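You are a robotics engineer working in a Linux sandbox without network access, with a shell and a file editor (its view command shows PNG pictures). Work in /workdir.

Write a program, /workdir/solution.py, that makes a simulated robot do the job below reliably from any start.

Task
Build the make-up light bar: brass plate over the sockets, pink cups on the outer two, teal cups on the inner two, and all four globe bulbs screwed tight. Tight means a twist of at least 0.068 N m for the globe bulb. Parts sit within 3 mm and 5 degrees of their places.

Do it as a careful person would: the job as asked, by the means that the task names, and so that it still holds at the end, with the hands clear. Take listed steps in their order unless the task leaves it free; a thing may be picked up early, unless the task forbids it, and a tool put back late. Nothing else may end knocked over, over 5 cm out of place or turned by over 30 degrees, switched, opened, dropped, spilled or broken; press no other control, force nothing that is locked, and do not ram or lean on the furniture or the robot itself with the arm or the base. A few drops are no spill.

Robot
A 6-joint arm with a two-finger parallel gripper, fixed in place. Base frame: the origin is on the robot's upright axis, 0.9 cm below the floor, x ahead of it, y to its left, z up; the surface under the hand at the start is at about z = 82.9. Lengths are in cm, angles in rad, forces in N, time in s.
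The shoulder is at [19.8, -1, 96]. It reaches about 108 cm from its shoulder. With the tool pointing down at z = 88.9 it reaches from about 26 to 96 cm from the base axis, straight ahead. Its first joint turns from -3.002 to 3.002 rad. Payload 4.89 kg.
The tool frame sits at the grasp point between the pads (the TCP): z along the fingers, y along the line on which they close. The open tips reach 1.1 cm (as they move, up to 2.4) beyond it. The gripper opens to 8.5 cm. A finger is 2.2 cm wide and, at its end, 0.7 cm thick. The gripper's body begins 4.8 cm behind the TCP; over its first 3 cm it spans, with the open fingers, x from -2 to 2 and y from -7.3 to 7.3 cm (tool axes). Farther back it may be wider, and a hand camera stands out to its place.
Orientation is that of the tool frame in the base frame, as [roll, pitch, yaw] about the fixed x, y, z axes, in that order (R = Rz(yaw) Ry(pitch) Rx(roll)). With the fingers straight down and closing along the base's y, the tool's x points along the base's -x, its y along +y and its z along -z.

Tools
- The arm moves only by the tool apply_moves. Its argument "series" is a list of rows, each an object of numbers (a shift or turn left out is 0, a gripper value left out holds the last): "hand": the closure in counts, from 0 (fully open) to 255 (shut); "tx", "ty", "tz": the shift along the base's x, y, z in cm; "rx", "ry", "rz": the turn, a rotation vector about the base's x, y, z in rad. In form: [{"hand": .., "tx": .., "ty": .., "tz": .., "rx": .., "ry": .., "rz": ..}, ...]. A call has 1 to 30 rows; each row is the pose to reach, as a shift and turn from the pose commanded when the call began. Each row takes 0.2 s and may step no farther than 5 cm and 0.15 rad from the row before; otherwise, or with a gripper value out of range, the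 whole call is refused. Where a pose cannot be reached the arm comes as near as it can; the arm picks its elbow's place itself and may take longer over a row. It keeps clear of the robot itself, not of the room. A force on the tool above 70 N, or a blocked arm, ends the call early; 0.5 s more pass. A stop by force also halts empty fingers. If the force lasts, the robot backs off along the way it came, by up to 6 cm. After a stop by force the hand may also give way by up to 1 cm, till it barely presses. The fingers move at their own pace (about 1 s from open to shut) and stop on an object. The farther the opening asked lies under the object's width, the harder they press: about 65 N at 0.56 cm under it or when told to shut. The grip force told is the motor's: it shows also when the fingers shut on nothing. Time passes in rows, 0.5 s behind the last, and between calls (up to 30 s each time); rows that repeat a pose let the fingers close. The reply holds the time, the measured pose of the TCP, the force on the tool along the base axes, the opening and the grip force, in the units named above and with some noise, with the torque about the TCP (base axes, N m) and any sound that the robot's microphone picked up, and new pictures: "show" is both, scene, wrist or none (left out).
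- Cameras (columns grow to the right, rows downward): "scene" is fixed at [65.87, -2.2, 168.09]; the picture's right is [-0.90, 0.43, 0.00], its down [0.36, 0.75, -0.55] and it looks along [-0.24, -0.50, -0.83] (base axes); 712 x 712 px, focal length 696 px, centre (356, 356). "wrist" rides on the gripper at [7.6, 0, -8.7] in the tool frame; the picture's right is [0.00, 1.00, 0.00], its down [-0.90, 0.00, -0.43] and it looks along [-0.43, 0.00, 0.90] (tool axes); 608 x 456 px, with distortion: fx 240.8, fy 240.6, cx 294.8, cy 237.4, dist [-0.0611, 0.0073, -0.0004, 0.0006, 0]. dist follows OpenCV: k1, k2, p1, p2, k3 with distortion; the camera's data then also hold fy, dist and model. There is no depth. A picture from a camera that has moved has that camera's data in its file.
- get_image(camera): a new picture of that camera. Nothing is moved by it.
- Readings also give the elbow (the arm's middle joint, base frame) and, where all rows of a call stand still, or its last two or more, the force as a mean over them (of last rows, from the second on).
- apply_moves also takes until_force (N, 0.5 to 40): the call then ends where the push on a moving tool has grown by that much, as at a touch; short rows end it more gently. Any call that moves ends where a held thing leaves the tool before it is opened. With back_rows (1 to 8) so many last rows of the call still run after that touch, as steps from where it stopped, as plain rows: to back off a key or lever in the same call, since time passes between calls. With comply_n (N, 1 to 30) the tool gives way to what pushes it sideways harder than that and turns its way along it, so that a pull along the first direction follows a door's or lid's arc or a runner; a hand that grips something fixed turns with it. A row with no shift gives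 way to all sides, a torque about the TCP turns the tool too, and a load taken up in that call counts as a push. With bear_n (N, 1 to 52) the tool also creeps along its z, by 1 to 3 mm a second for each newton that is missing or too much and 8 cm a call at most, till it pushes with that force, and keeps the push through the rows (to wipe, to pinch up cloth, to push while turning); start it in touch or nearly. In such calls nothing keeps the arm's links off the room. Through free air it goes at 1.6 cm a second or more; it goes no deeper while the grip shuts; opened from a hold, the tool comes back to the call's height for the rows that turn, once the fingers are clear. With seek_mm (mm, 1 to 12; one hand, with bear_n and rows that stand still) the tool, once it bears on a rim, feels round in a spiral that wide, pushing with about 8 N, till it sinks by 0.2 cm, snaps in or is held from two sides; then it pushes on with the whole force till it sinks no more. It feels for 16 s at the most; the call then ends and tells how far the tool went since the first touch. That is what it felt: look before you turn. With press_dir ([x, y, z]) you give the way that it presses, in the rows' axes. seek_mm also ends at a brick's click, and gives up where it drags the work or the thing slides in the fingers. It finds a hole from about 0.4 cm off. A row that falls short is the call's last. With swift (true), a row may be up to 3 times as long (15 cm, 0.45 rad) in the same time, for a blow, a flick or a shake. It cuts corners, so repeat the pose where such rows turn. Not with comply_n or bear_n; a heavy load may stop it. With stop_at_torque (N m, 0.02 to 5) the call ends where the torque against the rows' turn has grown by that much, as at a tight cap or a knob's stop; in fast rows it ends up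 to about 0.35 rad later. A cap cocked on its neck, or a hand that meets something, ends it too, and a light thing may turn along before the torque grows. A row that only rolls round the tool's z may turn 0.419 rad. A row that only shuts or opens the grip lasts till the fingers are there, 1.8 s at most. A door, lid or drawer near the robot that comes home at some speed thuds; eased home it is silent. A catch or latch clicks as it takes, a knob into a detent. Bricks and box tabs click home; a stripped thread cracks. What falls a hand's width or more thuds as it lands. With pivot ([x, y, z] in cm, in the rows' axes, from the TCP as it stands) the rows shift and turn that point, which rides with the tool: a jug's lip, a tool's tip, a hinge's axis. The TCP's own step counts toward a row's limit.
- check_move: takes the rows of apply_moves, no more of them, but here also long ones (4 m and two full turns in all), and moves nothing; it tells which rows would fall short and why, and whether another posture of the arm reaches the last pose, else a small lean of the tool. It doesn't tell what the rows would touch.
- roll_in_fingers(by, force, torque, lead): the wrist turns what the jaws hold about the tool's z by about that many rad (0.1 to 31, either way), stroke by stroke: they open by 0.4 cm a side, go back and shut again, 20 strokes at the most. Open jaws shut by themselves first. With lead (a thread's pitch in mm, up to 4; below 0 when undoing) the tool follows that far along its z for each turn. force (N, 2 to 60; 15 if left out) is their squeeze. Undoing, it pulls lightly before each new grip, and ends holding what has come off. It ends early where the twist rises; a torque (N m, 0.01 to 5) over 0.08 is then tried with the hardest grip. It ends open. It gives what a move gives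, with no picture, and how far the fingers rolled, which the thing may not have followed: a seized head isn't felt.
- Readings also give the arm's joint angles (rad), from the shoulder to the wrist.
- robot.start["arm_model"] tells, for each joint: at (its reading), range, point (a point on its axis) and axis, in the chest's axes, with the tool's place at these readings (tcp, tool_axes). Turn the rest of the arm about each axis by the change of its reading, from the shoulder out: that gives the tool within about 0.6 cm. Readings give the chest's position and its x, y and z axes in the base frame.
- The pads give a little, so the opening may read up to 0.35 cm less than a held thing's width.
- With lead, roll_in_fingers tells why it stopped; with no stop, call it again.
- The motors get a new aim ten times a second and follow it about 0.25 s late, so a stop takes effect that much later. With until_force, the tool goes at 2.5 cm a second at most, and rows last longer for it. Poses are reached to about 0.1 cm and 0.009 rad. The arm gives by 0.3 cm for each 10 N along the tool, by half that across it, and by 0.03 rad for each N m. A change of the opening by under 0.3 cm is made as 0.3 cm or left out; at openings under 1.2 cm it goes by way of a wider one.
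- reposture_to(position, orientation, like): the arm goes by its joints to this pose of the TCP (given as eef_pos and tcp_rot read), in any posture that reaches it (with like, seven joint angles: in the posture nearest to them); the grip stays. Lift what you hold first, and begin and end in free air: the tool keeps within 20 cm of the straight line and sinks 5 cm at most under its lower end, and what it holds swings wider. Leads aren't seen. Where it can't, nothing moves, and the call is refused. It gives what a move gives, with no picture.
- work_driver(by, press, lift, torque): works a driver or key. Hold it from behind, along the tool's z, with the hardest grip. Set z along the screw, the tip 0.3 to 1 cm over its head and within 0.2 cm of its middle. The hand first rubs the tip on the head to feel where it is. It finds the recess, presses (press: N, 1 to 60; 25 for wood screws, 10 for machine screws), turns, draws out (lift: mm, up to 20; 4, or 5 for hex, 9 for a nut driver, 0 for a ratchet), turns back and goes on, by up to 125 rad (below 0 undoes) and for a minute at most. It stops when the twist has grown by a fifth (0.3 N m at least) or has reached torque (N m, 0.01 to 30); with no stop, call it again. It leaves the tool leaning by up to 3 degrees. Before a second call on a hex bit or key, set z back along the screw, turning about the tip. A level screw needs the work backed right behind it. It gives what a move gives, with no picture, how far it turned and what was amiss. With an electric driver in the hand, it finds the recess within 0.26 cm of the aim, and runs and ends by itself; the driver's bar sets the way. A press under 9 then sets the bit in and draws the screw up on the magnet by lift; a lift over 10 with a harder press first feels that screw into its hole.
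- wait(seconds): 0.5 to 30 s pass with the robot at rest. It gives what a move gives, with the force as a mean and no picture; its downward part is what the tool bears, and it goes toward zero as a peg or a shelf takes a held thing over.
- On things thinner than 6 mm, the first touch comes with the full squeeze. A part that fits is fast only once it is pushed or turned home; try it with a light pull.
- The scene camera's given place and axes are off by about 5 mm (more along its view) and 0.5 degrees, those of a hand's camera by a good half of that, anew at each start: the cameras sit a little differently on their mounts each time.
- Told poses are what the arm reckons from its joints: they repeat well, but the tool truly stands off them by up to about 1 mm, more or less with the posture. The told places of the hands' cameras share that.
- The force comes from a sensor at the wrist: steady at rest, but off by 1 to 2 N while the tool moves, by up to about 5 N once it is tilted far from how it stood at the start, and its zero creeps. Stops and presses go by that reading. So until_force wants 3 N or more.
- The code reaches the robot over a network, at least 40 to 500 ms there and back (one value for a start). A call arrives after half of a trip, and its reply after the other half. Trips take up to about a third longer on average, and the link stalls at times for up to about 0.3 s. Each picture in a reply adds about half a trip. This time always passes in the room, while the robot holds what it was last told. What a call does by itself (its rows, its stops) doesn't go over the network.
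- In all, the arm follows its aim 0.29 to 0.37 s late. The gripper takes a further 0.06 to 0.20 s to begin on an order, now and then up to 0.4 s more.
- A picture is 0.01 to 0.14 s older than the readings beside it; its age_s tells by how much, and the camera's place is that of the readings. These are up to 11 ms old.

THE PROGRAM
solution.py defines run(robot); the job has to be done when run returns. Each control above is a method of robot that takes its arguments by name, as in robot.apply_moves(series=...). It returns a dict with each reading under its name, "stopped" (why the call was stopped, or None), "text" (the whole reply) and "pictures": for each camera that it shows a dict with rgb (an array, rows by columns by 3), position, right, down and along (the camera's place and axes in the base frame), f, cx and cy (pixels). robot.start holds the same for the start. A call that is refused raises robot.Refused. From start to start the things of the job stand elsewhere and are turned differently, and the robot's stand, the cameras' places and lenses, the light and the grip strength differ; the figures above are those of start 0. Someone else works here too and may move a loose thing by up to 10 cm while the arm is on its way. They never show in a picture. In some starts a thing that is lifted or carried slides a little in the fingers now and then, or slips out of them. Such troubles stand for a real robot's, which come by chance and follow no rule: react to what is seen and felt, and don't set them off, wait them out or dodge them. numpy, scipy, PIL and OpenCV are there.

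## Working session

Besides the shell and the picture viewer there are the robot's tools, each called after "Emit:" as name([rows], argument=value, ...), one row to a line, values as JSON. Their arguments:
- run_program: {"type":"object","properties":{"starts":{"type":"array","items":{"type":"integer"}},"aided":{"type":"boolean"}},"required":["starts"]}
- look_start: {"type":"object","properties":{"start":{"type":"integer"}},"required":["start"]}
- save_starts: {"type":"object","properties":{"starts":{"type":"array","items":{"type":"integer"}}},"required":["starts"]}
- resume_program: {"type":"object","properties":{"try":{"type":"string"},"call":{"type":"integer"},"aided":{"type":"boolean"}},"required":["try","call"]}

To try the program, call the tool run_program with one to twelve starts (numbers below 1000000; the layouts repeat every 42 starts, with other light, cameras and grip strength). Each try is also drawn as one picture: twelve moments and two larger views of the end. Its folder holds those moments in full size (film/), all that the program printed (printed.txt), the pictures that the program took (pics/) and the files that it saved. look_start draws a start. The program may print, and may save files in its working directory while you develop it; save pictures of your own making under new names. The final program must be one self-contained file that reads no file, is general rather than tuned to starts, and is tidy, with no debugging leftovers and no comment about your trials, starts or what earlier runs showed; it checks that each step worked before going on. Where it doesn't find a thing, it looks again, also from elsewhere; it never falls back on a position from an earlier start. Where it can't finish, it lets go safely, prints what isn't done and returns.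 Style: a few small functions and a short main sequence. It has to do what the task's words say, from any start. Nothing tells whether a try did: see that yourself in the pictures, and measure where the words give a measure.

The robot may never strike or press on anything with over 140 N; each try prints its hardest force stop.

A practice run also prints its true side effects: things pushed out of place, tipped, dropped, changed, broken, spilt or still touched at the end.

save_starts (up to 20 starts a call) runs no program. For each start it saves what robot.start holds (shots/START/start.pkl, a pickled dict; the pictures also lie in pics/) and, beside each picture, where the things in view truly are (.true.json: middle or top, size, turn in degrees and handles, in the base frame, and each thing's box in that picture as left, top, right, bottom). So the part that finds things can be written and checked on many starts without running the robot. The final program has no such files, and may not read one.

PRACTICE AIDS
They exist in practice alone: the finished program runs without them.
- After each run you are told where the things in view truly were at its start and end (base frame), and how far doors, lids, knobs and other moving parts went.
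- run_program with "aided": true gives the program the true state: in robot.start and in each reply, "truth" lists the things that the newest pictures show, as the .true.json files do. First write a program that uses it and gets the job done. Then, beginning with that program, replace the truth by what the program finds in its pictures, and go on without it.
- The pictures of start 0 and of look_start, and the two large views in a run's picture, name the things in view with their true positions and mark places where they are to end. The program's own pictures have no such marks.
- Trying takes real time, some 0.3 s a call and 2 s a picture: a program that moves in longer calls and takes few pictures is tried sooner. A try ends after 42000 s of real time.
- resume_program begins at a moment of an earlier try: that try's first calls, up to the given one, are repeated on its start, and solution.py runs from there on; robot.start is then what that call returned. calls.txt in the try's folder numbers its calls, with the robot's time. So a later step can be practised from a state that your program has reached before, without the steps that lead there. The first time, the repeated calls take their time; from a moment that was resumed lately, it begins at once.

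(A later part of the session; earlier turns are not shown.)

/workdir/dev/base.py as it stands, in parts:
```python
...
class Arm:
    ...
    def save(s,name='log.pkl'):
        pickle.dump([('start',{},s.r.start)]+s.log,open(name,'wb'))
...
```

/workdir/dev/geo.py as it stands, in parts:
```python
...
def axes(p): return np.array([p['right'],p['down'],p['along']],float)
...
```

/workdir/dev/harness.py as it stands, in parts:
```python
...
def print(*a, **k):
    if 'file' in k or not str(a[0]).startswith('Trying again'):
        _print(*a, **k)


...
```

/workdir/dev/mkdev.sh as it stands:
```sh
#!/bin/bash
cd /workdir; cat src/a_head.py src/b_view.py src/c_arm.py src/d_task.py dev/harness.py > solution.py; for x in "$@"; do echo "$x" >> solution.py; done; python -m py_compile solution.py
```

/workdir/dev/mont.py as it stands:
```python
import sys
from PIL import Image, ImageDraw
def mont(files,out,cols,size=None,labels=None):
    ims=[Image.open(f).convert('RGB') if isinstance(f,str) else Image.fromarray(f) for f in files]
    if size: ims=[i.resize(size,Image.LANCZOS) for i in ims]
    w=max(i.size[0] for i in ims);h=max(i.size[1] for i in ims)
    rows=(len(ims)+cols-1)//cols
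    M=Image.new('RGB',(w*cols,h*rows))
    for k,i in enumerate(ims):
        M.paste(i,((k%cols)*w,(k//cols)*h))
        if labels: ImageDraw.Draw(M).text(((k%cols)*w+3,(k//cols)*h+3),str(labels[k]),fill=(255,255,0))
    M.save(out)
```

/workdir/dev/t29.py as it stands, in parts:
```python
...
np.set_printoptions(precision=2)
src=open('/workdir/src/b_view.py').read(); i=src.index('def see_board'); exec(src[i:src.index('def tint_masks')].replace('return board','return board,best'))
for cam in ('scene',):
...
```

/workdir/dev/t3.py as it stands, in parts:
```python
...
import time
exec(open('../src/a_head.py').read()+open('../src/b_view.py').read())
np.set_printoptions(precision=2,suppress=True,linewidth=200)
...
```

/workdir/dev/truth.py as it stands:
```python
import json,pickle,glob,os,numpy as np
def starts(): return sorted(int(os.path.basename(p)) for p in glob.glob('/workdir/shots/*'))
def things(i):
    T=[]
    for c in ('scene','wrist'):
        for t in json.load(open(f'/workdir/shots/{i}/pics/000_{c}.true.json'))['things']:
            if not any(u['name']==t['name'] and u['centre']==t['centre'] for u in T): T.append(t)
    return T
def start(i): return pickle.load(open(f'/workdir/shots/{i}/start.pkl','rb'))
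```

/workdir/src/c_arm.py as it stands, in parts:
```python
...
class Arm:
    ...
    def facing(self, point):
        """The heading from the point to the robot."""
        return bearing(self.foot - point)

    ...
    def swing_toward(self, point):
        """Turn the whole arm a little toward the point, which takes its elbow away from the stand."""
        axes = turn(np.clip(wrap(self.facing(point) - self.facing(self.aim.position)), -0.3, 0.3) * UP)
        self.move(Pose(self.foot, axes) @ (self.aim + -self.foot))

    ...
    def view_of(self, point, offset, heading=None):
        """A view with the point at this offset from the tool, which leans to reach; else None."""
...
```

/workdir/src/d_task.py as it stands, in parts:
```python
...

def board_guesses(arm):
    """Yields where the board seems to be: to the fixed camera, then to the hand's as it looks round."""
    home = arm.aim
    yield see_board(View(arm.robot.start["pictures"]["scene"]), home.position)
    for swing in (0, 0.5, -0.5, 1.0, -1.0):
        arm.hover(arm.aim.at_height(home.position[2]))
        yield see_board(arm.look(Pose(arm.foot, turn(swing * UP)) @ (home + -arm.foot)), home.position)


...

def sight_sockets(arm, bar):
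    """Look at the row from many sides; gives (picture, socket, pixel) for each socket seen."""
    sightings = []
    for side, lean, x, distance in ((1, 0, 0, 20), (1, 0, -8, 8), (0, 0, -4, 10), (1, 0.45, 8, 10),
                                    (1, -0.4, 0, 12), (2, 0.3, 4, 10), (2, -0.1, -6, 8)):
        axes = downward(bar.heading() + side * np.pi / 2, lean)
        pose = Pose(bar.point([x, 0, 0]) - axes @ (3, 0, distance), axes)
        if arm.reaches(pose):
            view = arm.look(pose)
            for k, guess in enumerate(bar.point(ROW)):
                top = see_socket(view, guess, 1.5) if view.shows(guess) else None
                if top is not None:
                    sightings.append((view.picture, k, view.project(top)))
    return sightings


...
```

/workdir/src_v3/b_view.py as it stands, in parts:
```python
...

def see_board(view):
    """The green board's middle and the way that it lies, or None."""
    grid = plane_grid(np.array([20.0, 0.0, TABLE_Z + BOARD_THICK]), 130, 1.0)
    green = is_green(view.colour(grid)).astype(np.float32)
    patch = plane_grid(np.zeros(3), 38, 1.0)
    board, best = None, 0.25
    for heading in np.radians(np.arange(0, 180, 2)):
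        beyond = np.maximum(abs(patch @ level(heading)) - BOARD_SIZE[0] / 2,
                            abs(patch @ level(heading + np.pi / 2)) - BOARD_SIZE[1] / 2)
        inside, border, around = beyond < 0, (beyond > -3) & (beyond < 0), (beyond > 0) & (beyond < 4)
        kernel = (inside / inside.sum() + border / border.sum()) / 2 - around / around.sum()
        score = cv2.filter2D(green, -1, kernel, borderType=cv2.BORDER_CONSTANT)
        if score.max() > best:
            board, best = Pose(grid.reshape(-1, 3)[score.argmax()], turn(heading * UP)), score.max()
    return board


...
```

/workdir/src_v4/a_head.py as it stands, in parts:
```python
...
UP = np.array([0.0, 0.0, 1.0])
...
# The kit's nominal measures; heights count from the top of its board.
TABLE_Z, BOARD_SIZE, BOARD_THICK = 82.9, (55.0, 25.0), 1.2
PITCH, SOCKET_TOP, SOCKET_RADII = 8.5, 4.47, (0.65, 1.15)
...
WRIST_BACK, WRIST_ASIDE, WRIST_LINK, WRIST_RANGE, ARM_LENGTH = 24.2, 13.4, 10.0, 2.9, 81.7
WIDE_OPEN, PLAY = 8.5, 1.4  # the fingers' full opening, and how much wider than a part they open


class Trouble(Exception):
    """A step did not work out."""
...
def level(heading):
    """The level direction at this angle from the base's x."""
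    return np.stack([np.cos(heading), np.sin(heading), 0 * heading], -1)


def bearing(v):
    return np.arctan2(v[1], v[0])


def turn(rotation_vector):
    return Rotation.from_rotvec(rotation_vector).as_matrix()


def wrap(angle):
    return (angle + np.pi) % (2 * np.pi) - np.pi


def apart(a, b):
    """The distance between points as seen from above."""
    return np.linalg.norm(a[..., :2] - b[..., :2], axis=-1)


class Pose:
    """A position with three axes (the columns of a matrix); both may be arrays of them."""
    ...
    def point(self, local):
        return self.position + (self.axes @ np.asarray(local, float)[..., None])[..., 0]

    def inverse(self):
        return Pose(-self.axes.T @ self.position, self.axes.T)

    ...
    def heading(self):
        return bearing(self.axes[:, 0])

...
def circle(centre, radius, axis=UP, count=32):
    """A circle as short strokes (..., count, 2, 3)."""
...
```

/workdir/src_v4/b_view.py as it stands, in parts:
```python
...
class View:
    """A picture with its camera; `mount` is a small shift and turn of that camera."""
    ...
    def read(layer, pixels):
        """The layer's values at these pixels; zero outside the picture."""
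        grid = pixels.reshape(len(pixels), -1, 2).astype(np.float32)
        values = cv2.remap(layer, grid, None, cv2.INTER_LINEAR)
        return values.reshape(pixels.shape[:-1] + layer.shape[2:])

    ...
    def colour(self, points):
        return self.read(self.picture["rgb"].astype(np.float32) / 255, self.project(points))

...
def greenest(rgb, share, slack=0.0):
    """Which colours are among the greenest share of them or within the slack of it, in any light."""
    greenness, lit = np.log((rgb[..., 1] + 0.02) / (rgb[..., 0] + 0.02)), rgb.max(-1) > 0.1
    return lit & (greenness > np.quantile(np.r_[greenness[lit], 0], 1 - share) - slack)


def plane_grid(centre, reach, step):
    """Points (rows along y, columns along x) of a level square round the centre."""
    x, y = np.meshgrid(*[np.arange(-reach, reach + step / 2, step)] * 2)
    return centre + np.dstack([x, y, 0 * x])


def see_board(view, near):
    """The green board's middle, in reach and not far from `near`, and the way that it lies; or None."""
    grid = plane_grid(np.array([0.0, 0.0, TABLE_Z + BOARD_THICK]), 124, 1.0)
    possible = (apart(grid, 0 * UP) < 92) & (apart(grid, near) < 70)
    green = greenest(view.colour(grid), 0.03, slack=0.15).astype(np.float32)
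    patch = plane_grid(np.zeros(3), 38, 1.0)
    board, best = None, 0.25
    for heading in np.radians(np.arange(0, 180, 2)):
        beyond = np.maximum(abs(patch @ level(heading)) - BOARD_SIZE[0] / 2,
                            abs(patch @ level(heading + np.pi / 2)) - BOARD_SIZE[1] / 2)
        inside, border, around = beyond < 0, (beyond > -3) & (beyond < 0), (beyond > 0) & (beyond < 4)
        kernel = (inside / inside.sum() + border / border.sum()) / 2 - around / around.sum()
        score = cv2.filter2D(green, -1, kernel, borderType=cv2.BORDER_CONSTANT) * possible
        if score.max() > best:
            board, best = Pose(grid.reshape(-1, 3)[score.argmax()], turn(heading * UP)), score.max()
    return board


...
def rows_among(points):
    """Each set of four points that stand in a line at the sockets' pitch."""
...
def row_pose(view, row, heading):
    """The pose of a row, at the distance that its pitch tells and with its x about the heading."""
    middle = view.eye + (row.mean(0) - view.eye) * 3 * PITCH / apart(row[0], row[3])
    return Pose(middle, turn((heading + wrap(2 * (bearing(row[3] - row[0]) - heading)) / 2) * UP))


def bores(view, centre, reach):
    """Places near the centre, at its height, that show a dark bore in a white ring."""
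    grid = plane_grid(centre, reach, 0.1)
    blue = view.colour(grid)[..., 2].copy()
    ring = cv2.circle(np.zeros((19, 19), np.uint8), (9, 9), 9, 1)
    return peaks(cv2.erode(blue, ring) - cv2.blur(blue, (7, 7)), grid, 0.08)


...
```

```bash
cd /workdir/dev && python - <<'E'
from lib import *
import truth as TR
np.set_printoptions(precision=2)
R=[]
for s in TR.starts():
    S=TR.start(s); R.append([s,*S['eef_pos'],*S['tcp_rot'],*S['joint angles']])
R=np.array(R); print(R[-1]); print(R[:-1].min(0)); print(R[:-1].max(0)); print(R[R[:,0]%42==4])
print(R[np.argsort(R[:,3])[:6]])
print(np.sort(np.hypot(R[:,1],R[:,2]))[[0,1,2,-3,-2,-1]])
S=TR.start(1012); print({k:v for k,v in S.items() if k not in('pictures',)})
b=see_board(View(S['pictures']['scene']),np.array(S['eef_pos'])); print(b.position,np.degrees(b.heading()))
E
```

```text
[1012.     63.7     0.64  106.78   -3.14    0.      3.14   -0.22    0.18    0.      1.57    1.75    1.57   -0.22]
[  0.   -23.09 -77.06 104.85  -3.14  -0.    -3.14  -2.12  -0.3    0.     0.07   1.03   1.57  -2.12]
[278.    63.38  56.99 126.89   3.14   0.     3.14   1.22   0.96   0.     1.99   1.76   1.57   1.22]
[[   4.    -23.02  -74.11  111.88    3.14    0.     -3.14   -2.11    0.81    0.      0.48    1.29    1.57   -2.11]
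 [ 214.     43.64  -37.71  117.12   -3.14    0.      3.14   -1.04    0.06    0.      1.44    1.5     1.57   -1.04]
 [ 256.     11.24  -48.71  109.7    -3.14    0.     -3.14   -1.74   -0.04    0.      1.73    1.69    1.57   -1.74]
 [1012.     63.7     0.64  106.78   -3.14    0.      3.14   -0.22    0.18    0.      1.57    1.75    1.57   -0.22]]
[[ 230.     -9.21  -77.06  104.85   -3.14   -0.      3.14   -1.94    0.72    0.      0.81    1.54    1.57   -1.94]
 [ 251.    -10.46  -76.88  105.2     3.14    0.      3.14   -1.95    0.73    0.      0.8     1.53    1.57   -1.95]
 [ 254.    -12.16  -76.66  106.19   -3.14    0.      3.14   -1.97    0.73    0.      0.76    1.5     1.57   -1.97]
 [  25.     57.49   14.74  106.61   -3.14    0.      3.14    0.03    0.08    0.      1.68    1.76    1.57    0.03]
 [1012.     63.7     0.64  106.78   -3.14    0.      3.14   -0.22    0.18    0.      1.57    1.75    1.57   -0.22]
 [ 240.     29.13   43.23  107.16    3.14    0.     -3.14    0.8    -0.03    0.      1.79    1.76    1.57    0.8 ]]
[43.34 43.76 43.81 77.6  77.61 77.62]
{'stopped': None, 'text': 'clock: 0.0\neef_pos: [63.7, 0.64, 106.78]\ntcp_rot: [-3.141, 0.0, 3.142]\ncontact_force: [0.0, 0.0, 0.0]\ntorque: [0.0, 0.0, 0.0]\nwidth: 8.52\ngripper_force: 0.1\njoint angles: [-0.223, 0.178, 0.0, 1.569, 1.747, 1.571, -0.223]\nelbow: [13.48, -1.0, 137.81]\nchest position: [0.01, 0.0, 96.0]\nchest axes: [[1.0, 0.0, 0.0], [0.0, 1.0, 0.0], [0.0, 0.0, 1.0]]', 'clock': 0.0, 'eef_pos': [63.7, 0.64, 106.78], 'tcp_rot': [-3.141, 0.0, 3.142], 'contact_force': [0.0, 0.0, 0.0], 'torque': [0.0, 0.0, 0.0], 'width': 8.52, 'gripper_force': 0.1, 'joint angles': [-0.223, 0.178, 0.0, 1.569, 1.747, 1.571, -0.223], 'elbow': [13.48, -1.0, 137.81], 'chest position': [0.01, 0.0, 96.0], 'chest axes': [[1.0, 0.0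, 0.0], [0.0, 1.0, 0.0], [0.0, 0.0, 1.0]], 'arm_model': {'at': [-0.2234, 0.1775, 0.0, 1.56888, 1.74673, 1.57097, -0.22358], 'range': [[-2.96706, 2.96706], [-1.65806, 1.95477], [0.0, 0.0], [0.03491, 2.86234], [-1.15192, 4.76475], [-2.96706, 2.96706], [-3.05433, 3.05433]], 'point': [[6.0, 0.0, 0.0], [9.06, 13.46, 0.0], [9.06, 13.46, 0.0], [13.47, -0.98, 41.83], [51.11, -9.53, 34.99], [53.92, 2.85, 34.99], [63.68, 0.63, 24.99]], 'axis': [[0.0, 0.0, 1.0], [0.2216, 0.9751, 0.0], [0.0, 0.0, 0.0], [0.2216, 0.9751, 0.0], [-0.2216, -0.9751, 0.0], [-0.9751, 0.2216, -0.0005], [0.0004, -0.0003, -1.0]], 'slides': [False, False, False, False, False, False, False], 'tcp': [63.69, 0.63, 10.79], 'tool_axes': [[-1.0, -0.0001, -0.0004], [-0.0001, 1.0, -0.0003], [0.0004, -0.0003, -1.0]]}}
[-5.  13.  84.1] 148.0
```

```bash
cd /workdir/dev && cat > t31.py <<'E'
from lib import *
import truth as TR
from multiprocessing import Pool
np.set_printoptions(precision=2)
cv2.setNumThreads(1)
def scores(view):
    grid = plane_grid(np.array([0.0, 0.0, TABLE_Z + BOARD_THICK]), 124, 1.0)
    green = greenest(view.colour(grid), 0.03, slack=0.15).astype(np.float32)
    patch = plane_grid(np.zeros(3), 38, 1.0)
    best=0
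    for heading in np.radians(np.arange(0, 180, 2)):
        beyond = np.maximum(abs(patch @ level(heading)) - BOARD_SIZE[0] / 2,
                            abs(patch @ level(heading + np.pi / 2)) - BOARD_SIZE[1] / 2)
        inside, border, around = beyond < 0, (beyond > -3) & (beyond < 0), (beyond > 0) & (beyond < 4)
        kernel = (inside / inside.sum() + border / border.sum()) / 2 - around / around.sum()
        best=np.maximum(best,cv2.filter2D(green, -1, kernel, borderType=cv2.BORDER_CONSTANT))
    return grid,best
def one(s):
    S=TR.start(s); T=TR.things(s); pl=[t for t in T if 'plate' in t['name']][0]
    K=Pose(pl['centre'],turn(np.radians(pl['yaw']+180)*UP)); c=K.point([9.7,0,0]); h=np.array(S['eef_pos'])
    g,b=scores(View(S['pictures']['scene'])); r=apart(g,0*UP); d=apart(g,c)
    return [s,b[d<8].max(),b[(d>30)&(r<92)].max(),b[(d>30)&(r<92)&(r>45)].max(),apart(h,c)]
if __name__=='__main__':
    E=np.array(Pool(4).map(one,TR.starts()))
    print(len(E)); print(E[np.argsort(E[:,1]-E[:,2])[:6]]); print(E[np.argsort(E[:,1]-E[:,3])[:6]]); print(E[np.argsort(E[:,1])[:4]])
E
time python t31.py; nproc
```

```text
132
[[ 236.      0.41    0.52    0.52   26.23]
 [ 241.      0.43    0.4     0.4    16.49]
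 [ 272.      0.44    0.37    0.37   36.53]
 [1012.      0.47    0.4     0.4    77.78]
 [ 226.      0.42    0.35    0.35   55.91]
 [ 267.      0.4     0.32    0.32   33.81]]
[[ 236.      0.41    0.52    0.52   26.23]
 [ 241.      0.43    0.4     0.4    16.49]
 [ 272.      0.44    0.37    0.37   36.53]
 [1012.      0.47    0.4     0.4    77.78]
 [ 226.      0.42    0.35    0.35   55.91]
 [ 267.      0.4     0.32    0.32   33.81]]
[[  3.     0.37   0.19   0.19  50.58]
 [238.     0.37   0.22   0.22  33.32]
 [237.     0.37   0.21   0.21  27.97]
 [201.     0.38   0.23   0.23  21.96]]
2
real	0m17.297s
user	0m33.533s
sys	0m0.367s
```

Emit:
save_starts(starts=[300,301,302,303,304,305,306,307,308,309,310,311,312,313,314,315,316,317,318,319])

```text
shots/300: start.pkl, pics/000_scene.true.json, pics/000_wrist.true.json
shots/301: start.pkl, pics/000_scene.true.json, pics/000_wrist.true.json
shots/302: start.pkl, pics/000_scene.true.json, pics/000_wrist.true.json
shots/303: start.pkl, pics/000_scene.true.json, pics/000_wrist.true.json
shots/304: start.pkl, pics/000_scene.true.json, pics/000_wrist.true.json
shots/305: start.pkl, pics/000_scene.true.json, pics/000_wrist.true.json
shots/306: start.pkl, pics/000_scene.true.json, pics/000_wrist.true.json
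shots/307: start.pkl, pics/000_scene.true.json, pics/000_wrist.true.json
shots/308: start.pkl, pics/000_scene.true.json, pics/000_wrist.true.json
shots/309: start.pkl, pics/000_scene.true.json, pics/000_wrist.true.json
shots/310: start.pkl, pics/000_scene.true.json, pics/000_wrist.true.json
shots/311: start.pkl, pics/000_scene.true.json, pics/000_wrist.true.json
shots/312: start.pkl, pics/000_scene.true.json, pics/000_wrist.true.json
shots/313: start.pkl, pics/000_scene.true.json, pics/000_wrist.true.json
shots/314: start.pkl, pics/000_scene.true.json, pics/000_wrist.true.json
shots/315: start.pkl, pics/000_scene.true.json, pics/000_wrist.true.json
shots/316: start.pkl, pics/000_scene.true.json, pics/000_wrist.true.json
shots/317: start.pkl, pics/000_scene.true.json, pics/000_wrist.true.json
shots/318: start.pkl, pics/000_scene.true.json, pics/000_wrist.true.json
shots/319: start.pkl, pics/000_scene.true.json, pics/000_wrist.true.json
```

Emit:
save_starts(starts=[320,321,322,323,324,325,326,327,328,329,330,331,332,333,334,335,336,337,338,339])

```text
shots/320: start.pkl, pics/000_scene.true.json, pics/000_wrist.true.json
shots/321: start.pkl, pics/000_scene.true.json, pics/000_wrist.true.json
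shots/322: start.pkl, pics/000_scene.true.json, pics/000_wrist.true.json
shots/323: start.pkl, pics/000_scene.true.json, pics/000_wrist.true.json
shots/324: start.pkl, pics/000_scene.true.json, pics/000_wrist.true.json
shots/325: start.pkl, pics/000_scene.true.json, pics/000_wrist.true.json
shots/326: start.pkl, pics/000_scene.true.json, pics/000_wrist.true.json
shots/327: start.pkl, pics/000_scene.true.json, pics/000_wrist.true.json
shots/328: start.pkl, pics/000_scene.true.json, pics/000_wrist.true.json
shots/329: start.pkl, pics/000_scene.true.json, pics/000_wrist.true.json
shots/330: start.pkl, pics/000_scene.true.json, pics/000_wrist.true.json
shots/331: start.pkl, pics/000_scene.true.json, pics/000_wrist.true.json
shots/332: start.pkl, pics/000_scene.true.json, pics/000_wrist.true.json
shots/333: start.pkl, pics/000_scene.true.json, pics/000_wrist.true.json
shots/334: start.pkl, pics/000_scene.true.json, pics/000_wrist.true.json
shots/335: start.pkl, pics/000_scene.true.json, pics/000_wrist.true.json
shots/336: start.pkl, pics/000_scene.true.json, pics/000_wrist.true.json
shots/337: start.pkl, pics/000_scene.true.json, pics/000_wrist.true.json
shots/338: start.pkl, pics/000_scene.true.json, pics/000_wrist.true.json
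shots/339: start.pkl, pics/000_scene.true.json, pics/000_wrist.true.json
```

Emit:
save_starts(starts=[340,341,342,343,344,345,346,347,348,349,350,351,352,353,354,355,356,357,358,359])

```text
shots/340: start.pkl, pics/000_scene.true.json, pics/000_wrist.true.json
shots/341: start.pkl, pics/000_scene.true.json, pics/000_wrist.true.json
shots/342: start.pkl, pics/000_scene.true.json, pics/000_wrist.true.json
shots/343: start.pkl, pics/000_scene.true.json, pics/000_wrist.true.json
shots/344: start.pkl, pics/000_scene.true.json, pics/000_wrist.true.json
shots/345: start.pkl, pics/000_scene.true.json, pics/000_wrist.true.json
shots/346: start.pkl, pics/000_scene.true.json, pics/000_wrist.true.json
shots/347: start.pkl, pics/000_scene.true.json, pics/000_wrist.true.json
shots/348: start.pkl, pics/000_scene.true.json, pics/000_wrist.true.json
shots/349: start.pkl, pics/000_scene.true.json, pics/000_wrist.true.json
shots/350: start.pkl, pics/000_scene.true.json, pics/000_wrist.true.json
shots/351: start.pkl, pics/000_scene.true.json, pics/000_wrist.true.json
shots/352: start.pkl, pics/000_scene.true.json, pics/000_wrist.true.json
shots/353: start.pkl, pics/000_scene.true.json, pics/000_wrist.true.json
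shots/354: start.pkl, pics/000_scene.true.json, pics/000_wrist.true.json
shots/355: start.pkl, pics/000_scene.true.json, pics/000_wrist.true.json
shots/356: start.pkl, pics/000_scene.true.json, pics/000_wrist.true.json
shots/357: start.pkl, pics/000_scene.true.json, pics/000_wrist.true.json
shots/358: start.pkl, pics/000_scene.true.json, pics/000_wrist.true.json
shots/359: start.pkl, pics/000_scene.true.json, pics/000_wrist.true.json
```

Emit:
save_starts(starts=[360,361,362,363,364,365,366,367,368,369,370,371,372,373,374,375,376,377,378,379])

```text
shots/360: start.pkl, pics/000_scene.true.json, pics/000_wrist.true.json
shots/361: start.pkl, pics/000_scene.true.json, pics/000_wrist.true.json
shots/362: start.pkl, pics/000_scene.true.json, pics/000_wrist.true.json
shots/363: start.pkl, pics/000_scene.true.json, pics/000_wrist.true.json
shots/364: start.pkl, pics/000_scene.true.json, pics/000_wrist.true.json
shots/365: start.pkl, pics/000_scene.true.json, pics/000_wrist.true.json
shots/366: start.pkl, pics/000_scene.true.json, pics/000_wrist.true.json
shots/367: start.pkl, pics/000_scene.true.json, pics/000_wrist.true.json
shots/368: start.pkl, pics/000_scene.true.json, pics/000_wrist.true.json
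shots/369: start.pkl, pics/000_scene.true.json, pics/000_wrist.true.json
shots/370: start.pkl, pics/000_scene.true.json, pics/000_wrist.true.json
shots/371: start.pkl, pics/000_scene.true.json, pics/000_wrist.true.json
shots/372: start.pkl, pics/000_scene.true.json, pics/000_wrist.true.json
shots/373: start.pkl, pics/000_scene.true.json, pics/000_wrist.true.json
shots/374: start.pkl, pics/000_scene.true.json, pics/000_wrist.true.json
shots/375: start.pkl, pics/000_scene.true.json, pics/000_wrist.true.json
shots/376: start.pkl, pics/000_scene.true.json, pics/000_wrist.true.json
shots/377: start.pkl, pics/000_scene.true.json, pics/000_wrist.true.json
shots/378: start.pkl, pics/000_scene.true.json, pics/000_wrist.true.json
shots/379: start.pkl, pics/000_scene.true.json, pics/000_wrist.true.json
```

Emit:
save_starts(starts=[380,381,382,383,384,385,386,387,388,389,390,391,392,393,394,395,396,397,398,399])

```text
shots/380: start.pkl, pics/000_scene.true.json, pics/000_wrist.true.json
shots/381: start.pkl, pics/000_scene.true.json, pics/000_wrist.true.json
shots/382: start.pkl, pics/000_scene.true.json, pics/000_wrist.true.json
shots/383: start.pkl, pics/000_scene.true.json, pics/000_wrist.true.json
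shots/384: start.pkl, pics/000_scene.true.json, pics/000_wrist.true.json
shots/385: start.pkl, pics/000_scene.true.json, pics/000_wrist.true.json
shots/386: start.pkl, pics/000_scene.true.json, pics/000_wrist.true.json
shots/387: start.pkl, pics/000_scene.true.json, pics/000_wrist.true.json
shots/388: start.pkl, pics/000_scene.true.json, pics/000_wrist.true.json
shots/389: start.pkl, pics/000_scene.true.json, pics/000_wrist.true.json
shots/390: start.pkl, pics/000_scene.true.json, pics/000_wrist.true.json
shots/391: start.pkl, pics/000_scene.true.json, pics/000_wrist.true.json
shots/392: start.pkl, pics/000_scene.true.json, pics/000_wrist.true.json
shots/393: start.pkl, pics/000_scene.true.json, pics/000_wrist.true.json
shots/394: start.pkl, pics/000_scene.true.json, pics/000_wrist.true.json
shots/395: start.pkl, pics/000_scene.true.json, pics/000_wrist.true.json
shots/396: start.pkl, pics/000_scene.true.json, pics/000_wrist.true.json
shots/397: start.pkl, pics/000_scene.true.json, pics/000_wrist.true.json
shots/398: start.pkl, pics/000_scene.true.json, pics/000_wrist.true.json
shots/399: start.pkl, pics/000_scene.true.json, pics/000_wrist.true.json
```

```bash
df -h /workdir | tail -1
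```

```text
/dev/vda        252G  7.7G   74G  10% /
```

```bash
cd /workdir/dev && python t31.py; python - <<'E'
from t31 import *
from PIL import Image
R=[]
for s in TR.starts():
    S=TR.start(s); R.append([s,*S['eef_pos'],*S['joint angles']])
R=np.array(R); print(R.min(0)); print(R.max(0)); print(R[abs(R[:,1]-63.7)+abs(R[:,2]-.6)<1])
ims=[]
for s in (236,241,272,1012):
    S=TR.start(s); v=View(S['pictures']['scene']); g,b=scores(v); c=v.colour(g)
    pl=[t for t in TR.things(s) if 'plate' in t['name']][0]
    m=greenest(c,.03,.15); im=(c*255).astype(np.uint8); im2=im.copy(); im2[m]=(0,255,0)
    ok=(apart(g,np.array(pl['centre']))>38)&(apart(g,0*UP)<92)
    y,x=np.unravel_index((b*ok).argmax(),b.shape); cv2.circle(im2,(int(x),int(y)),4,(255,0,0),-1)
    ims.append(cv2.resize(np.vstack([im,im2]),None,fx=1.6,fy=1.6))
Image.fromarray(np.hstack(ims)).save('/tmp/ev.png')
E
```

```text
232
[[236.     0.41   0.52   0.52  26.23]
 [311.     0.42   0.43   0.43  40.06]
 [329.     0.43   0.41   0.41  28.38]
 [241.     0.43   0.4    0.4   16.49]
 [338.     0.46   0.41   0.41  35.22]
 [272.     0.44   0.37   0.37  36.53]]
[[236.     0.41   0.52   0.52  26.23]
 [311.     0.42   0.43   0.43  40.06]
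 [329.     0.43   0.41   0.41  28.38]
 [241.     0.43   0.4    0.4   16.49]
 [338.     0.46   0.41   0.41  35.22]
 [272.     0.44   0.37   0.37  36.53]]
[[  3.     0.37   0.19   0.19  50.58]
 [340.     0.37   0.21   0.21  29.07]
 [238.     0.37   0.22   0.22  33.32]
 [237.     0.37   0.21   0.21  27.97]]
[  0.   -23.09 -77.06 104.85  -2.12  -0.31   0.     0.07   1.03   1.57  -2.12]
[1012.     63.7    56.99  126.89    1.45    0.96    0.      1.99    1.76    1.57    1.45]
[[1012.     63.7     0.64  106.78   -0.22    0.18    0.      1.57    1.75    1.57   -0.22]]
```

View /tmp/ev.png

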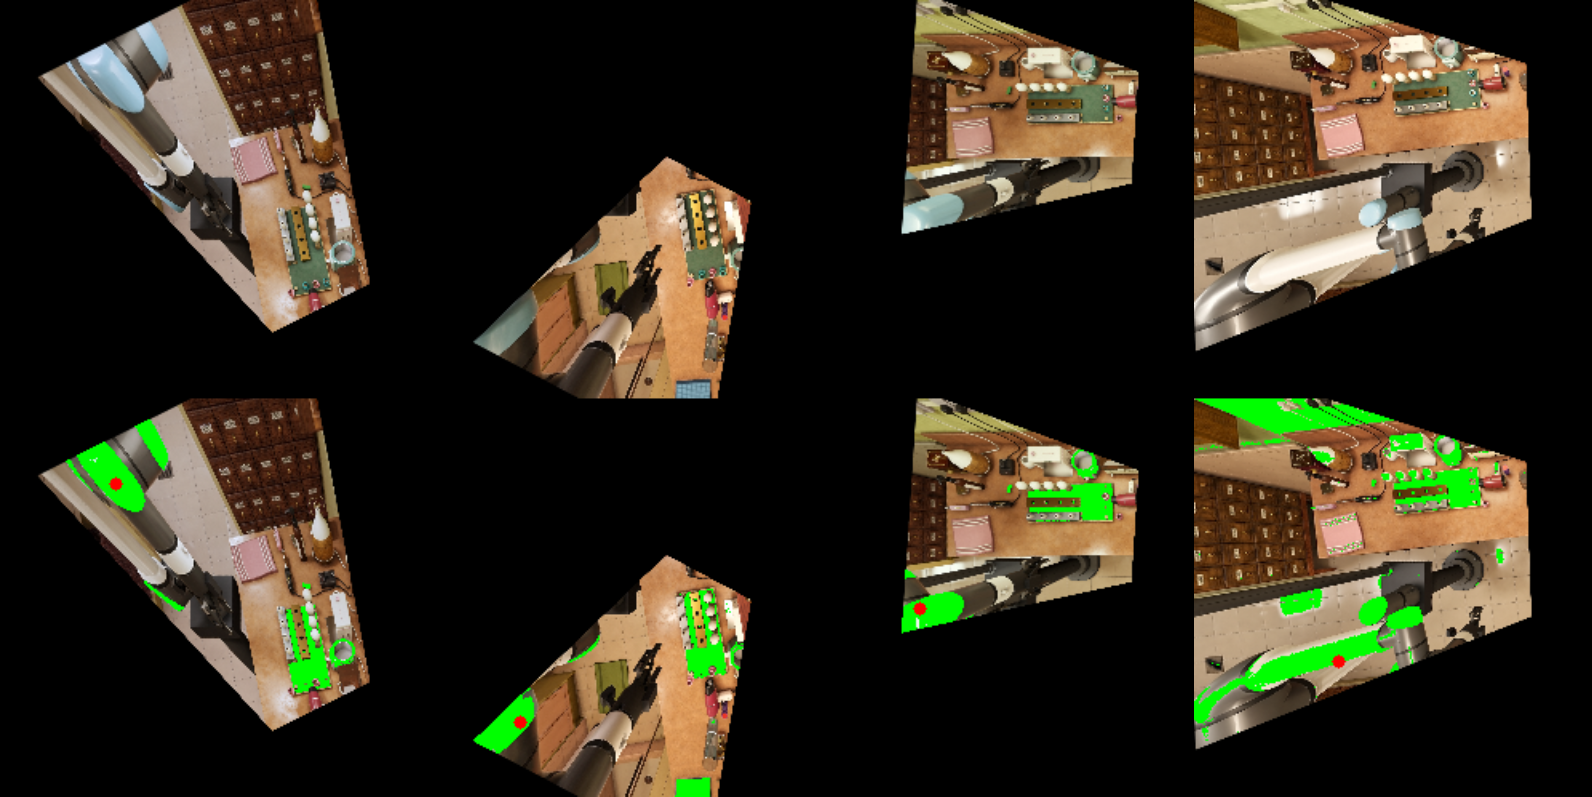

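```bash
cd /workdir/dev && cat > t32.py <<'E'
from lib import *
import truth as TR
from multiprocessing import Pool
np.set_printoptions(precision=2)
cv2.setNumThreads(1)
grid = plane_grid(np.array([0.0, 0.0, TABLE_Z + BOARD_THICK]), 124, 1.0)
patch = plane_grid(np.zeros(3), 38, 1.0)
KS=[]
for heading in np.radians(np.arange(0, 180, 4)):
    beyond = np.maximum(abs(patch @ level(heading)) - BOARD_SIZE[0] / 2,
                        abs(patch @ level(heading + np.pi / 2)) - BOARD_SIZE[1] / 2)
    inside, border, around = beyond < 0, (beyond > -3) & (beyond < 0), (beyond > 0) & (beyond < 4)
    KS.append((inside / inside.sum() + border / border.sum()) / 2 - around / around.sum())
def sc(m): return np.max([cv2.filter2D(m.astype(np.float32), -1, k, borderType=cv2.BORDER_CONSTANT) for k in KS],0)
def one(s):
    S=TR.start(s); T=TR.things(s); pl=[t for t in T if 'plate' in t['name']][0]
    K=Pose(pl['centre'],turn(np.radians(pl['yaw']+180)*UP)); c=K.point([9.7,0,0]); h=np.array(S['eef_pos'])
    v=View(S['pictures']['scene']); col=v.colour(grid); r=apart(grid,0*UP); d=apart(grid,c)
    at=v.eye+v.axes[2]*(84-v.eye[2])/v.axes[2][2]
    g=greenest(col,.03,.15); bc=np.median(v.colour(plane_grid(K.point([24,0,-.7]),4,.5)).reshape(-1,3),0)
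    bar=K.point([0,9,0])
    out=[s,apart(at,c),*c[:2],np.hypot(*bar[:2]),bearing(bar),wrap(K.heading()-bearing(bar)-np.pi/2),bc[1],np.log(bc[1]/bc[0]),np.log(bc[1]/bc[2])]
    for m in (g, g&(col[...,1]>1.1*col[...,2])):
        b=sc(m); out+=[b[d<8].max(),b[(d>30)&(r<92)].max(),b[(d>30)&(r<92)&(r>45)&(grid[...,0]>-10)].max()]
    return out
if __name__=='__main__':
    E=np.array(Pool(2).map(one,TR.starts()))
    print(E.min(0)); print(E.max(0))
    for i in (10,13): print(np.sort(E[:,i]-E[:,i+1])[:5],np.sort(E[:,i]-E[:,i+2])[:5])
    print(np.sort(E[:,9])[:8])
E
python t32.py
```

```text
[  0.     4.82  25.45 -71.61  52.13  -1.28  -0.66   0.31   0.07   0.22   0.37   0.12   0.12   0.37   0.13   0.13]
[1012.     33.12   69.75   57.09   67.44    0.84    0.36    0.64    0.38    0.51    0.53    0.52    0.4     0.5     0.28    0.28]
[-0.11 -0.01  0.02  0.03  0.04] [0.03 0.08 0.12 0.14 0.15]
[0.14 0.15 0.15 0.15 0.15] [0.14 0.15 0.15 0.15 0.15]
[0.22 0.23 0.23 0.24 0.25 0.25 0.26 0.26]
```

```bash
cd /workdir && python - <<'E'
def sub(p,a,b):
    s=open(p).read(); assert s.count(a)==1,(p,a); open(p,'w').write(s.replace(a,b))
B,D='src/b_view.py','src/d_task.py'
sub(B,'''def see_board(view, near):
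    """The green board's middle, in reach and not far from `near`, and the way that it lies; or None."""
    grid = plane_grid(np.array([0.0, 0.0, TABLE_Z + BOARD_THICK]), 124, 1.0)
    possible = (apart(grid, 0 * UP) < 92) & (apart(grid, near) < 70)
    green = greenest(view.colour(grid), 0.03, slack=0.15).astype(np.float32)
''','''def see_board(view):
    """The green board's middle, within the arm's working range, and the way that it lies; or None."""
    grid = plane_grid(BOARD_Z * UP, 124, 1.0)
    possible = (apart(grid, 0 * UP) > WORK_RANGE[0]) & (apart(grid, 0 * UP) < WORK_RANGE[1])
    rgb = view.colour(grid)
    green = (greenest(rgb, 0.03, slack=0.15) & (rgb[..., 1] > 1.1 * rgb[..., 2])).astype(np.float32)
''')
s=open(D).read(); i=s.index('def board_guesses'); j=s.index('def sight_sockets')
s=s[:i]+'''def board_guesses(scene):
    """Yields where the fixed camera sees the board, then places round the spot that it looks at."""
    yield see_board(scene)
    watched = scene.eye + scene.axes[2] * (BOARD_Z - scene.eye[2]) / scene.axes[2, 2]
    for heading in bearing(watched) + np.array([0, 0.35, -0.35, -0.7, 0, 0.7]):
        yield Pose(np.mean(WORK_RANGE) * level(heading) + BOARD_Z * UP, turn((heading + np.pi / 2) * UP))


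def find_bar(arm):
    """A rough pose of the sockets' row, with y toward the robot, and the board's colour."""
    for board in filter(None, board_guesses(View(arm.robot.start["pictures"]["scene"]))):
        along = board.heading() + np.pi * (np.sin(arm.facing(board.position) - board.heading()) < 0)
        arm.swing_toward(board.position)
        for x, y in ((-9, 3), (0, 8), (9, 3), (-9, -2)):
            spot = board.position + turn(along * UP) @ (x, y, 0)
            view = arm.view_of(spot, (3, 0, 24), along + np.pi / 2)
            for row in rows_among(bores(view, spot + SOCKET_TOP * UP, 25)) if view else []:
                bar = row_pose(view, row, along)
                view = arm.view_of(bar.point([1, -6, -SOCKET_TOP]), (3, 0, 24), bar.heading() + np.pi / 2) or view
                colours = view.colour(plane_grid(bar.point([10, -9, -SOCKET_TOP]), 12, 0.5))
                return bar, np.median(colours[greenest(colours, 0.45)], 0)
    raise Trouble("the light bar is nowhere to be seen")


'''+s[j:]
open(D,'w').write(s)
A='src/a_head.py'
sub(A,'TABLE_Z, BOARD_SIZE, BOARD_THICK = 82.9, (55.0, 25.0), 1.2','BOARD_SIZE, BOARD_Z = (55.0, 25.0), 82.9 + 1.2  # its rough height in the base frame: table and thickness')
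sub(A,"WIDE_OPEN, PLAY = 8.5, 1.4  # the fingers' full opening, and how much wider than a part they open\n","WIDE_OPEN, PLAY = 8.5, 1.4  # the fingers' full opening, and how much wider than a part they open\nWORK_RANGE = (45.0, 92.0)  # from the base's axis\n")
E
grep -n 'TABLE_Z\|BOARD_THICK' src/*.py; cd dev; cat > t33.py <<'E'
from lib import *
import truth as TR
from multiprocessing import Pool
np.set_printoptions(precision=2); cv2.setNumThreads(1)
def one(s):
    S=TR.start(s); T=TR.things(s); pl=[t for t in T if 'plate' in t['name']][0]
    K=Pose(pl['centre'],turn(np.radians(pl['yaw']+180)*UP)); c=K.point([9.7,0,0])
    b=see_board(View(S['pictures']['scene']))
    return [s,*((apart(b.position,c),abs(np.degrees(wrap(2*(b.heading()-K.heading()))/2))) if b else (99,99))]
if __name__=='__main__':
    E=np.array(Pool(2).map(one,TR.starts())); print(len(E),E.max(0))
    tall={}
    for s in TR.starts():
        T=TR.things(s); pl=[t for t in T if 'plate' in t['name']][0]; K=Pose(pl['centre'],turn(np.radians(pl['yaw']+180)*UP))
        for t in T:
            p=K.inverse().point(t['centre'])
            if 'size' in t and p[2]+t['size'][2]/2>15: tall[t['name']]=(p.round(0),t['size'])
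    for k,v in tall.items(): print(k,v)
E
python t33.py
```

```text
232 [1012.      4.83   11.  ]
oil diffuser plug (array([-41., -37.,  24.]), [2.6, 2.2, 2.8])
battery charger plug (array([-27., -37.,  24.]), [2.6, 2.2, 2.8])
perfume bottle (array([-30., -30.,  50.]), [5.7, 5.7, 7.1])
ring box (array([-14., -30.,  48.]), [9.6, 6.9, 3.2])
toothbrush charger plug (array([-12., -37.,  24.]), [2.6, 2.2, 2.8])
curling wand plug (array([-21., -37.,  24.]), [2.6, 2.2, 2.8])
```

```bash
cd /workdir && bash dev/mkdev.sh "DEV['only']=['brass plate']; DEV['screw']=()" "see_board=lambda v: None" && tail -2 solution.py
```

```text
DEV['only']=['brass plate']; DEV['screw']=()
see_board=lambda v: None
```

Emit:
run_program(starts=[1012,1003,236], aided=true)

```text
start 1012: the program ran to its end; ended at 121 s after 66 calls; force stops 0; side effects: none; picture: runs/047_start1012/film.png
truly, at the start (base frame, cm): brass cover plate middle [16.4, -66.4, 83.0], turned 174.0 degrees; fluted socket cup middle [56.8, -59.4, 82.6], turned -36.0 degrees; fluted socket cup middle [49.5, -66.6, 83.2], turned 174.0 degrees; fluted socket cup middle [48.1, -79.8, 83.2], turned 174.0 degrees; fluted socket cup middle [48.8, -73.2, 83.2], turned 174.0 degrees; globe bulb middle [24.5, -76.5, 86.6], turned 174.0 degrees; globe bulb middle [16.6, -75.6, 86.6], turned 174.0 degrees; globe bulb middle [8.6, -74.8, 86.6], turned 174.0 degrees; globe bulb middle [0.6, -73.9, 86.6], turned 174.0 degrees
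truly, at the end (base frame, cm): brass cover plate middle [17.3, -57.5, 84.0], turned 174.0 degrees; fluted socket cup middle [56.8, -59.4, 82.6], turned -36.0 degrees; fluted socket cup middle [49.5, -66.6, 83.2], turned 174.0 degrees; fluted socket cup middle [48.1, -79.8, 83.2], turned 174.0 degrees; fluted socket cup middle [48.8, -73.2, 83.2], turned 174.0 degrees; globe bulb middle [24.5, -76.5, 86.6], turned 174.0 degrees; globe bulb middle [16.6, -75.7, 86.6], turned 174.0 degrees; globe bulb middle [8.6, -74.8, 86.6], turned 174.0 degrees; globe bulb middle [0.6, -73.9, 86.6], turned 174.0 degrees; light bar base middle [17.3, -57.4, 84.5], turned 174.0 degrees; light bar work board middle [26.0, -67.4, 82.7], turned 174.0 degrees; curling wand switch middle [-13.2, -62.2, 85.5], turned to -0.0 degrees (shut 0.0, open 50.0); wax heat dial middle [36.9, -82.9, 85.0], turned to 0.0 degrees (shut 0.0, open 140.0); nail lamp button middle [9.3, -91.7, 91.9], slid to -0.0 (shut 0.0, open 0.3); nail lamp middle [15.0, -90.3, 86.3], turned 174.0 degrees; rechargeable cell middle [-14.4, -72.6, 81.9], turned -166.0 degrees
truly, parts that move: wax heat dial turns from 0 (shut) to 140 (open) degrees: 0 at the start, 0 to 0 on the way, 0 at the end; roller heater switch turns from 0 (shut) to 50 (open) degrees: -0 at the start, -0 to -0 on the way, -0 at the end; wide middle drawer slides from 0 (shut) to 240 (open) mm: 26.5 at the start, 26.5 to 26.5 on the way, 26.5 at the end; hair dryer switch turns from 0 (shut) to 50 (open) degrees: -0 at the start, -0 to -0 on the way, -0 at the end; nail lamp button slides from 0 (shut) to 3 (open) mm: -0 at the start, -0 to -0 on the way, -0 at the end; curling wand switch turns from 0 (shut) to 50 (open) degrees: -0 at the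 start, -0 to -0 on the way, -0 at the end
The light bar is built.

start 1003: the program ran to its end; ended at 83 s after 50 calls; force stops 0; side effects: none; picture: runs/047_start1003/film.png
truly, at the start (base frame, cm): brass cover plate middle [53.1, 42.8, 84.2], turned -82.0 degrees; fluted socket cup middle [38.5, 74.0, 84.4], turned -82.0 degrees; fluted socket cup middle [45.0, 75.0, 84.4], turned -82.0 degrees; fluted socket cup middle [58.1, 76.9, 84.4], turned -82.0 degrees; fluted socket cup middle [51.6, 75.9, 84.4], turned -82.0 degrees; globe bulb middle [60.8, 53.2, 87.8], turned -82.0 degrees; globe bulb middle [62.0, 45.3, 87.8], turned -82.0 degrees; globe bulb middle [63.1, 37.4, 87.8], turned -82.0 degrees; globe bulb middle [64.3, 29.5, 87.8], turned -82.0 degrees; light bar base middle [44.2, 41.5, 85.7], turned -82.0 degrees; light bar work board middle [51.7, 52.4, 83.9], turned -82.0 degrees
truly, at the end (base frame, cm): brass cover plate middle [44.2, 41.5, 85.2], turned -82.0 degrees; fluted socket cup middle [38.5, 74.0, 84.4], turned -82.0 degrees; fluted socket cup middle [45.0, 75.0, 84.4], turned -82.0 degrees; fluted socket cup middle [58.1, 76.9, 84.4], turned -82.0 degrees; fluted socket cup middle [51.6, 75.9, 84.4], turned -82.0 degrees; globe bulb middle [60.8, 53.2, 87.8], turned -82.0 degrees; globe bulb middle [62.0, 45.3, 87.8], turned -82.0 degrees; globe bulb middle [63.1, 37.4, 87.8], turned -82.0 degrees; globe bulb middle [64.3, 29.5, 87.8], turned -82.0 degrees; light bar base middle [44.2, 41.5, 85.7], turned -82.0 degrees; light bar work board middle [51.7, 52.4, 83.9], turned -82.0 degrees; curling wand switch middle [56.4, 13.2, 86.7], turned to -0.0 degrees (shut 0.0, open 50.0); wax heat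 dial middle [63.9, 66.8, 86.2], turned to 0.0 degrees (shut 0.0, open 140.0); nail lamp middle [76.6, 47.4, 87.5], turned -82.0 degrees; rechargeable cell middle [66.8, 14.6, 83.1], turned -62.0 degrees; curling wand middle [58.3, 3.3, 84.1], turned -82.0 degrees
truly, parts that move: wax heat dial turns from 0 (shut) to 140 (open) degrees: 0 at the start, 0 to 0 on the way, 0 at the end; nail lamp button slides from 0 (shut) to 3 (open) mm: -0 at the start, -0 to -0 on the way, -0 at the end; roller heater switch turns from 0 (shut) to 50 (open) degrees: -0 at the start, -0 to -0 on the way, -0 at the end; curling wand switch turns from 0 (shut) to 50 (open) degrees: -0 at the start, -0 to -0 on the way, -0 at the end
The light bar is built.

start 236: the program ran to its end; ended at 85 s after 48 calls; force stops 0; side effects: none; picture: runs/047_start236/film.png
truly, at the start (base frame, cm): brass cover plate middle [63.0, 20.7, 83.8], turned -101.0 degrees; fluted socket cup middle [57.0, 57.9, 83.8], turned -112.0 degrees; fluted socket cup middle [66.2, 53.7, 84.0], turned -101.0 degrees; fluted socket cup middle [79.2, 51.1, 84.0], turned -101.0 degrees; fluted socket cup middle [72.7, 52.4, 84.0], turned -101.0 degrees; globe bulb middle [73.8, 27.9, 87.4], turned -101.0 degrees; globe bulb middle [72.3, 20.1, 87.4], turned -101.0 degrees; globe bulb middle [70.7, 12.2, 87.4], turned -101.0 degrees; globe bulb middle [69.1, 4.4, 87.4], turned -101.0 degrees; light bar base middle [54.2, 22.5, 85.3], turned -101.0 degrees; light bar work board middle [64.9, 30.2, 83.5], turned -101.0 degrees
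truly, at the end (base frame, cm): brass cover plate middle [54.2, 22.4, 84.8], turned -101.0 degrees; fluted socket cup middle [57.0, 57.9, 83.8], turned -112.0 degrees; fluted socket cup middle [66.2, 53.7, 84.0], turned -101.0 degrees; fluted socket cup middle [79.2, 51.1, 84.0], turned -101.0 degrees; fluted socket cup middle [72.7, 52.4, 84.0], turned -101.0 degrees; globe bulb middle [73.8, 27.9, 87.4], turned -101.0 degrees; globe bulb middle [72.3, 20.1, 87.4], turned -101.0 degrees; globe bulb middle [70.7, 12.2, 87.4], turned -101.0 degrees; globe bulb middle [69.1, 4.4, 87.4], turned -101.0 degrees; light bar base middle [54.2, 22.5, 85.3], turned -101.0 degrees; light bar work board middle [64.9, 30.2, 83.5], turned -101.0 degrees; curling wand switch middle [56.2, -8.3, 86.3], turned to -0.0 degrees (shut 0.0, open 50.0); wax heat dial middle [81.3, 39.7, 85.8], turned to 0.0 degrees (shut 0.0, open 140.0); nail lamp button middle [87.6, 11.4, 92.7], slid to -0.0 (shut 0.0, open 0.3); nail lamp middle [86.8, 17.2, 87.1], turned -101.0 degrees; rechargeable cell middle [66.5, -10.5, 82.7], turned -81.0 degrees
truly, parts that move: wax heat dial turns from 0 (shut) to 140 (open) degrees: 0 at the start, 0 to 0 on the way, 0 at the end; nail lamp button slides from 0 (shut) to 3 (open) mm: -0 at the start, -0 to -0 on the way, -0 at the end; curling wand switch turns from 0 (shut) to 50 (open) degrees: -0 at the start, -0 to -0 on the way, -0 at the end
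The light bar is built.
```

```bash
cd /workdir && cat src/a_head.py src/b_view.py src/c_arm.py src/d_task.py > solution.py && python -m py_compile solution.py && awk 'length>120{print FNR": "length}' solution.py; cp solution.py final_candidate_2.py; rm -rf src_v5; cp -r src src_v5; md5sum solution.py; sed -n 13,32p solution.py
```

```text
845475ede99cb86e2a034c3e1d1de382  solution.py
RNG = np.random.default_rng(0)

# The kit's nominal measures; heights count from the top of its board.
BOARD_SIZE, BOARD_Z = (55.0, 25.0), 82.9 + 1.2  # its rough height in the base frame: table and thickness
PITCH, SOCKET_TOP, SOCKET_RADII = 8.5, 4.47, (0.65, 1.15)
PLATE_SIZE, PLATE_THICK, PLATE_SEAT, HOLE_RADIUS = (34.0, 5.6), 1.5, 2.5, 1.24
CUP_HEIGHT, CUP_RADII, CUP_FOOT = 2.0, (1.2, 1.7), (1.2, 2.12)
CUP_SKIRT = ((1.1, 1.68), (1.7, 2.17))  # depth, radius
HOLDER_TOP = 2.2
CUP_LIES, BULB_LIES = 1.83, 1.17  # the axis' tilt when lying on the side
GLOBE_RADIUS, STEM, STEM_STEPS = 2.5, 5.4, ((2.9, 3.6, 0.89), (4.1, 5.2, 0.56))  # from, to, radius
THREAD, LEAD, TIGHT = 6 * np.pi, 0.254, 0.068

# The robot's measures: the wrist lies behind the TCP, beside the arm's plane and off the forearm's end.
WRIST_BACK, WRIST_ASIDE, WRIST_LINK, WRIST_RANGE, ARM_LENGTH = 24.2, 13.4, 10.0, 2.9, 81.7
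WIDE_OPEN, PLAY = 8.5, 1.4  # the fingers' full opening, and how much wider than a part they open
WORK_RANGE = (45.0, 92.0)  # from the base's axis


class Trouble(Exception):
```

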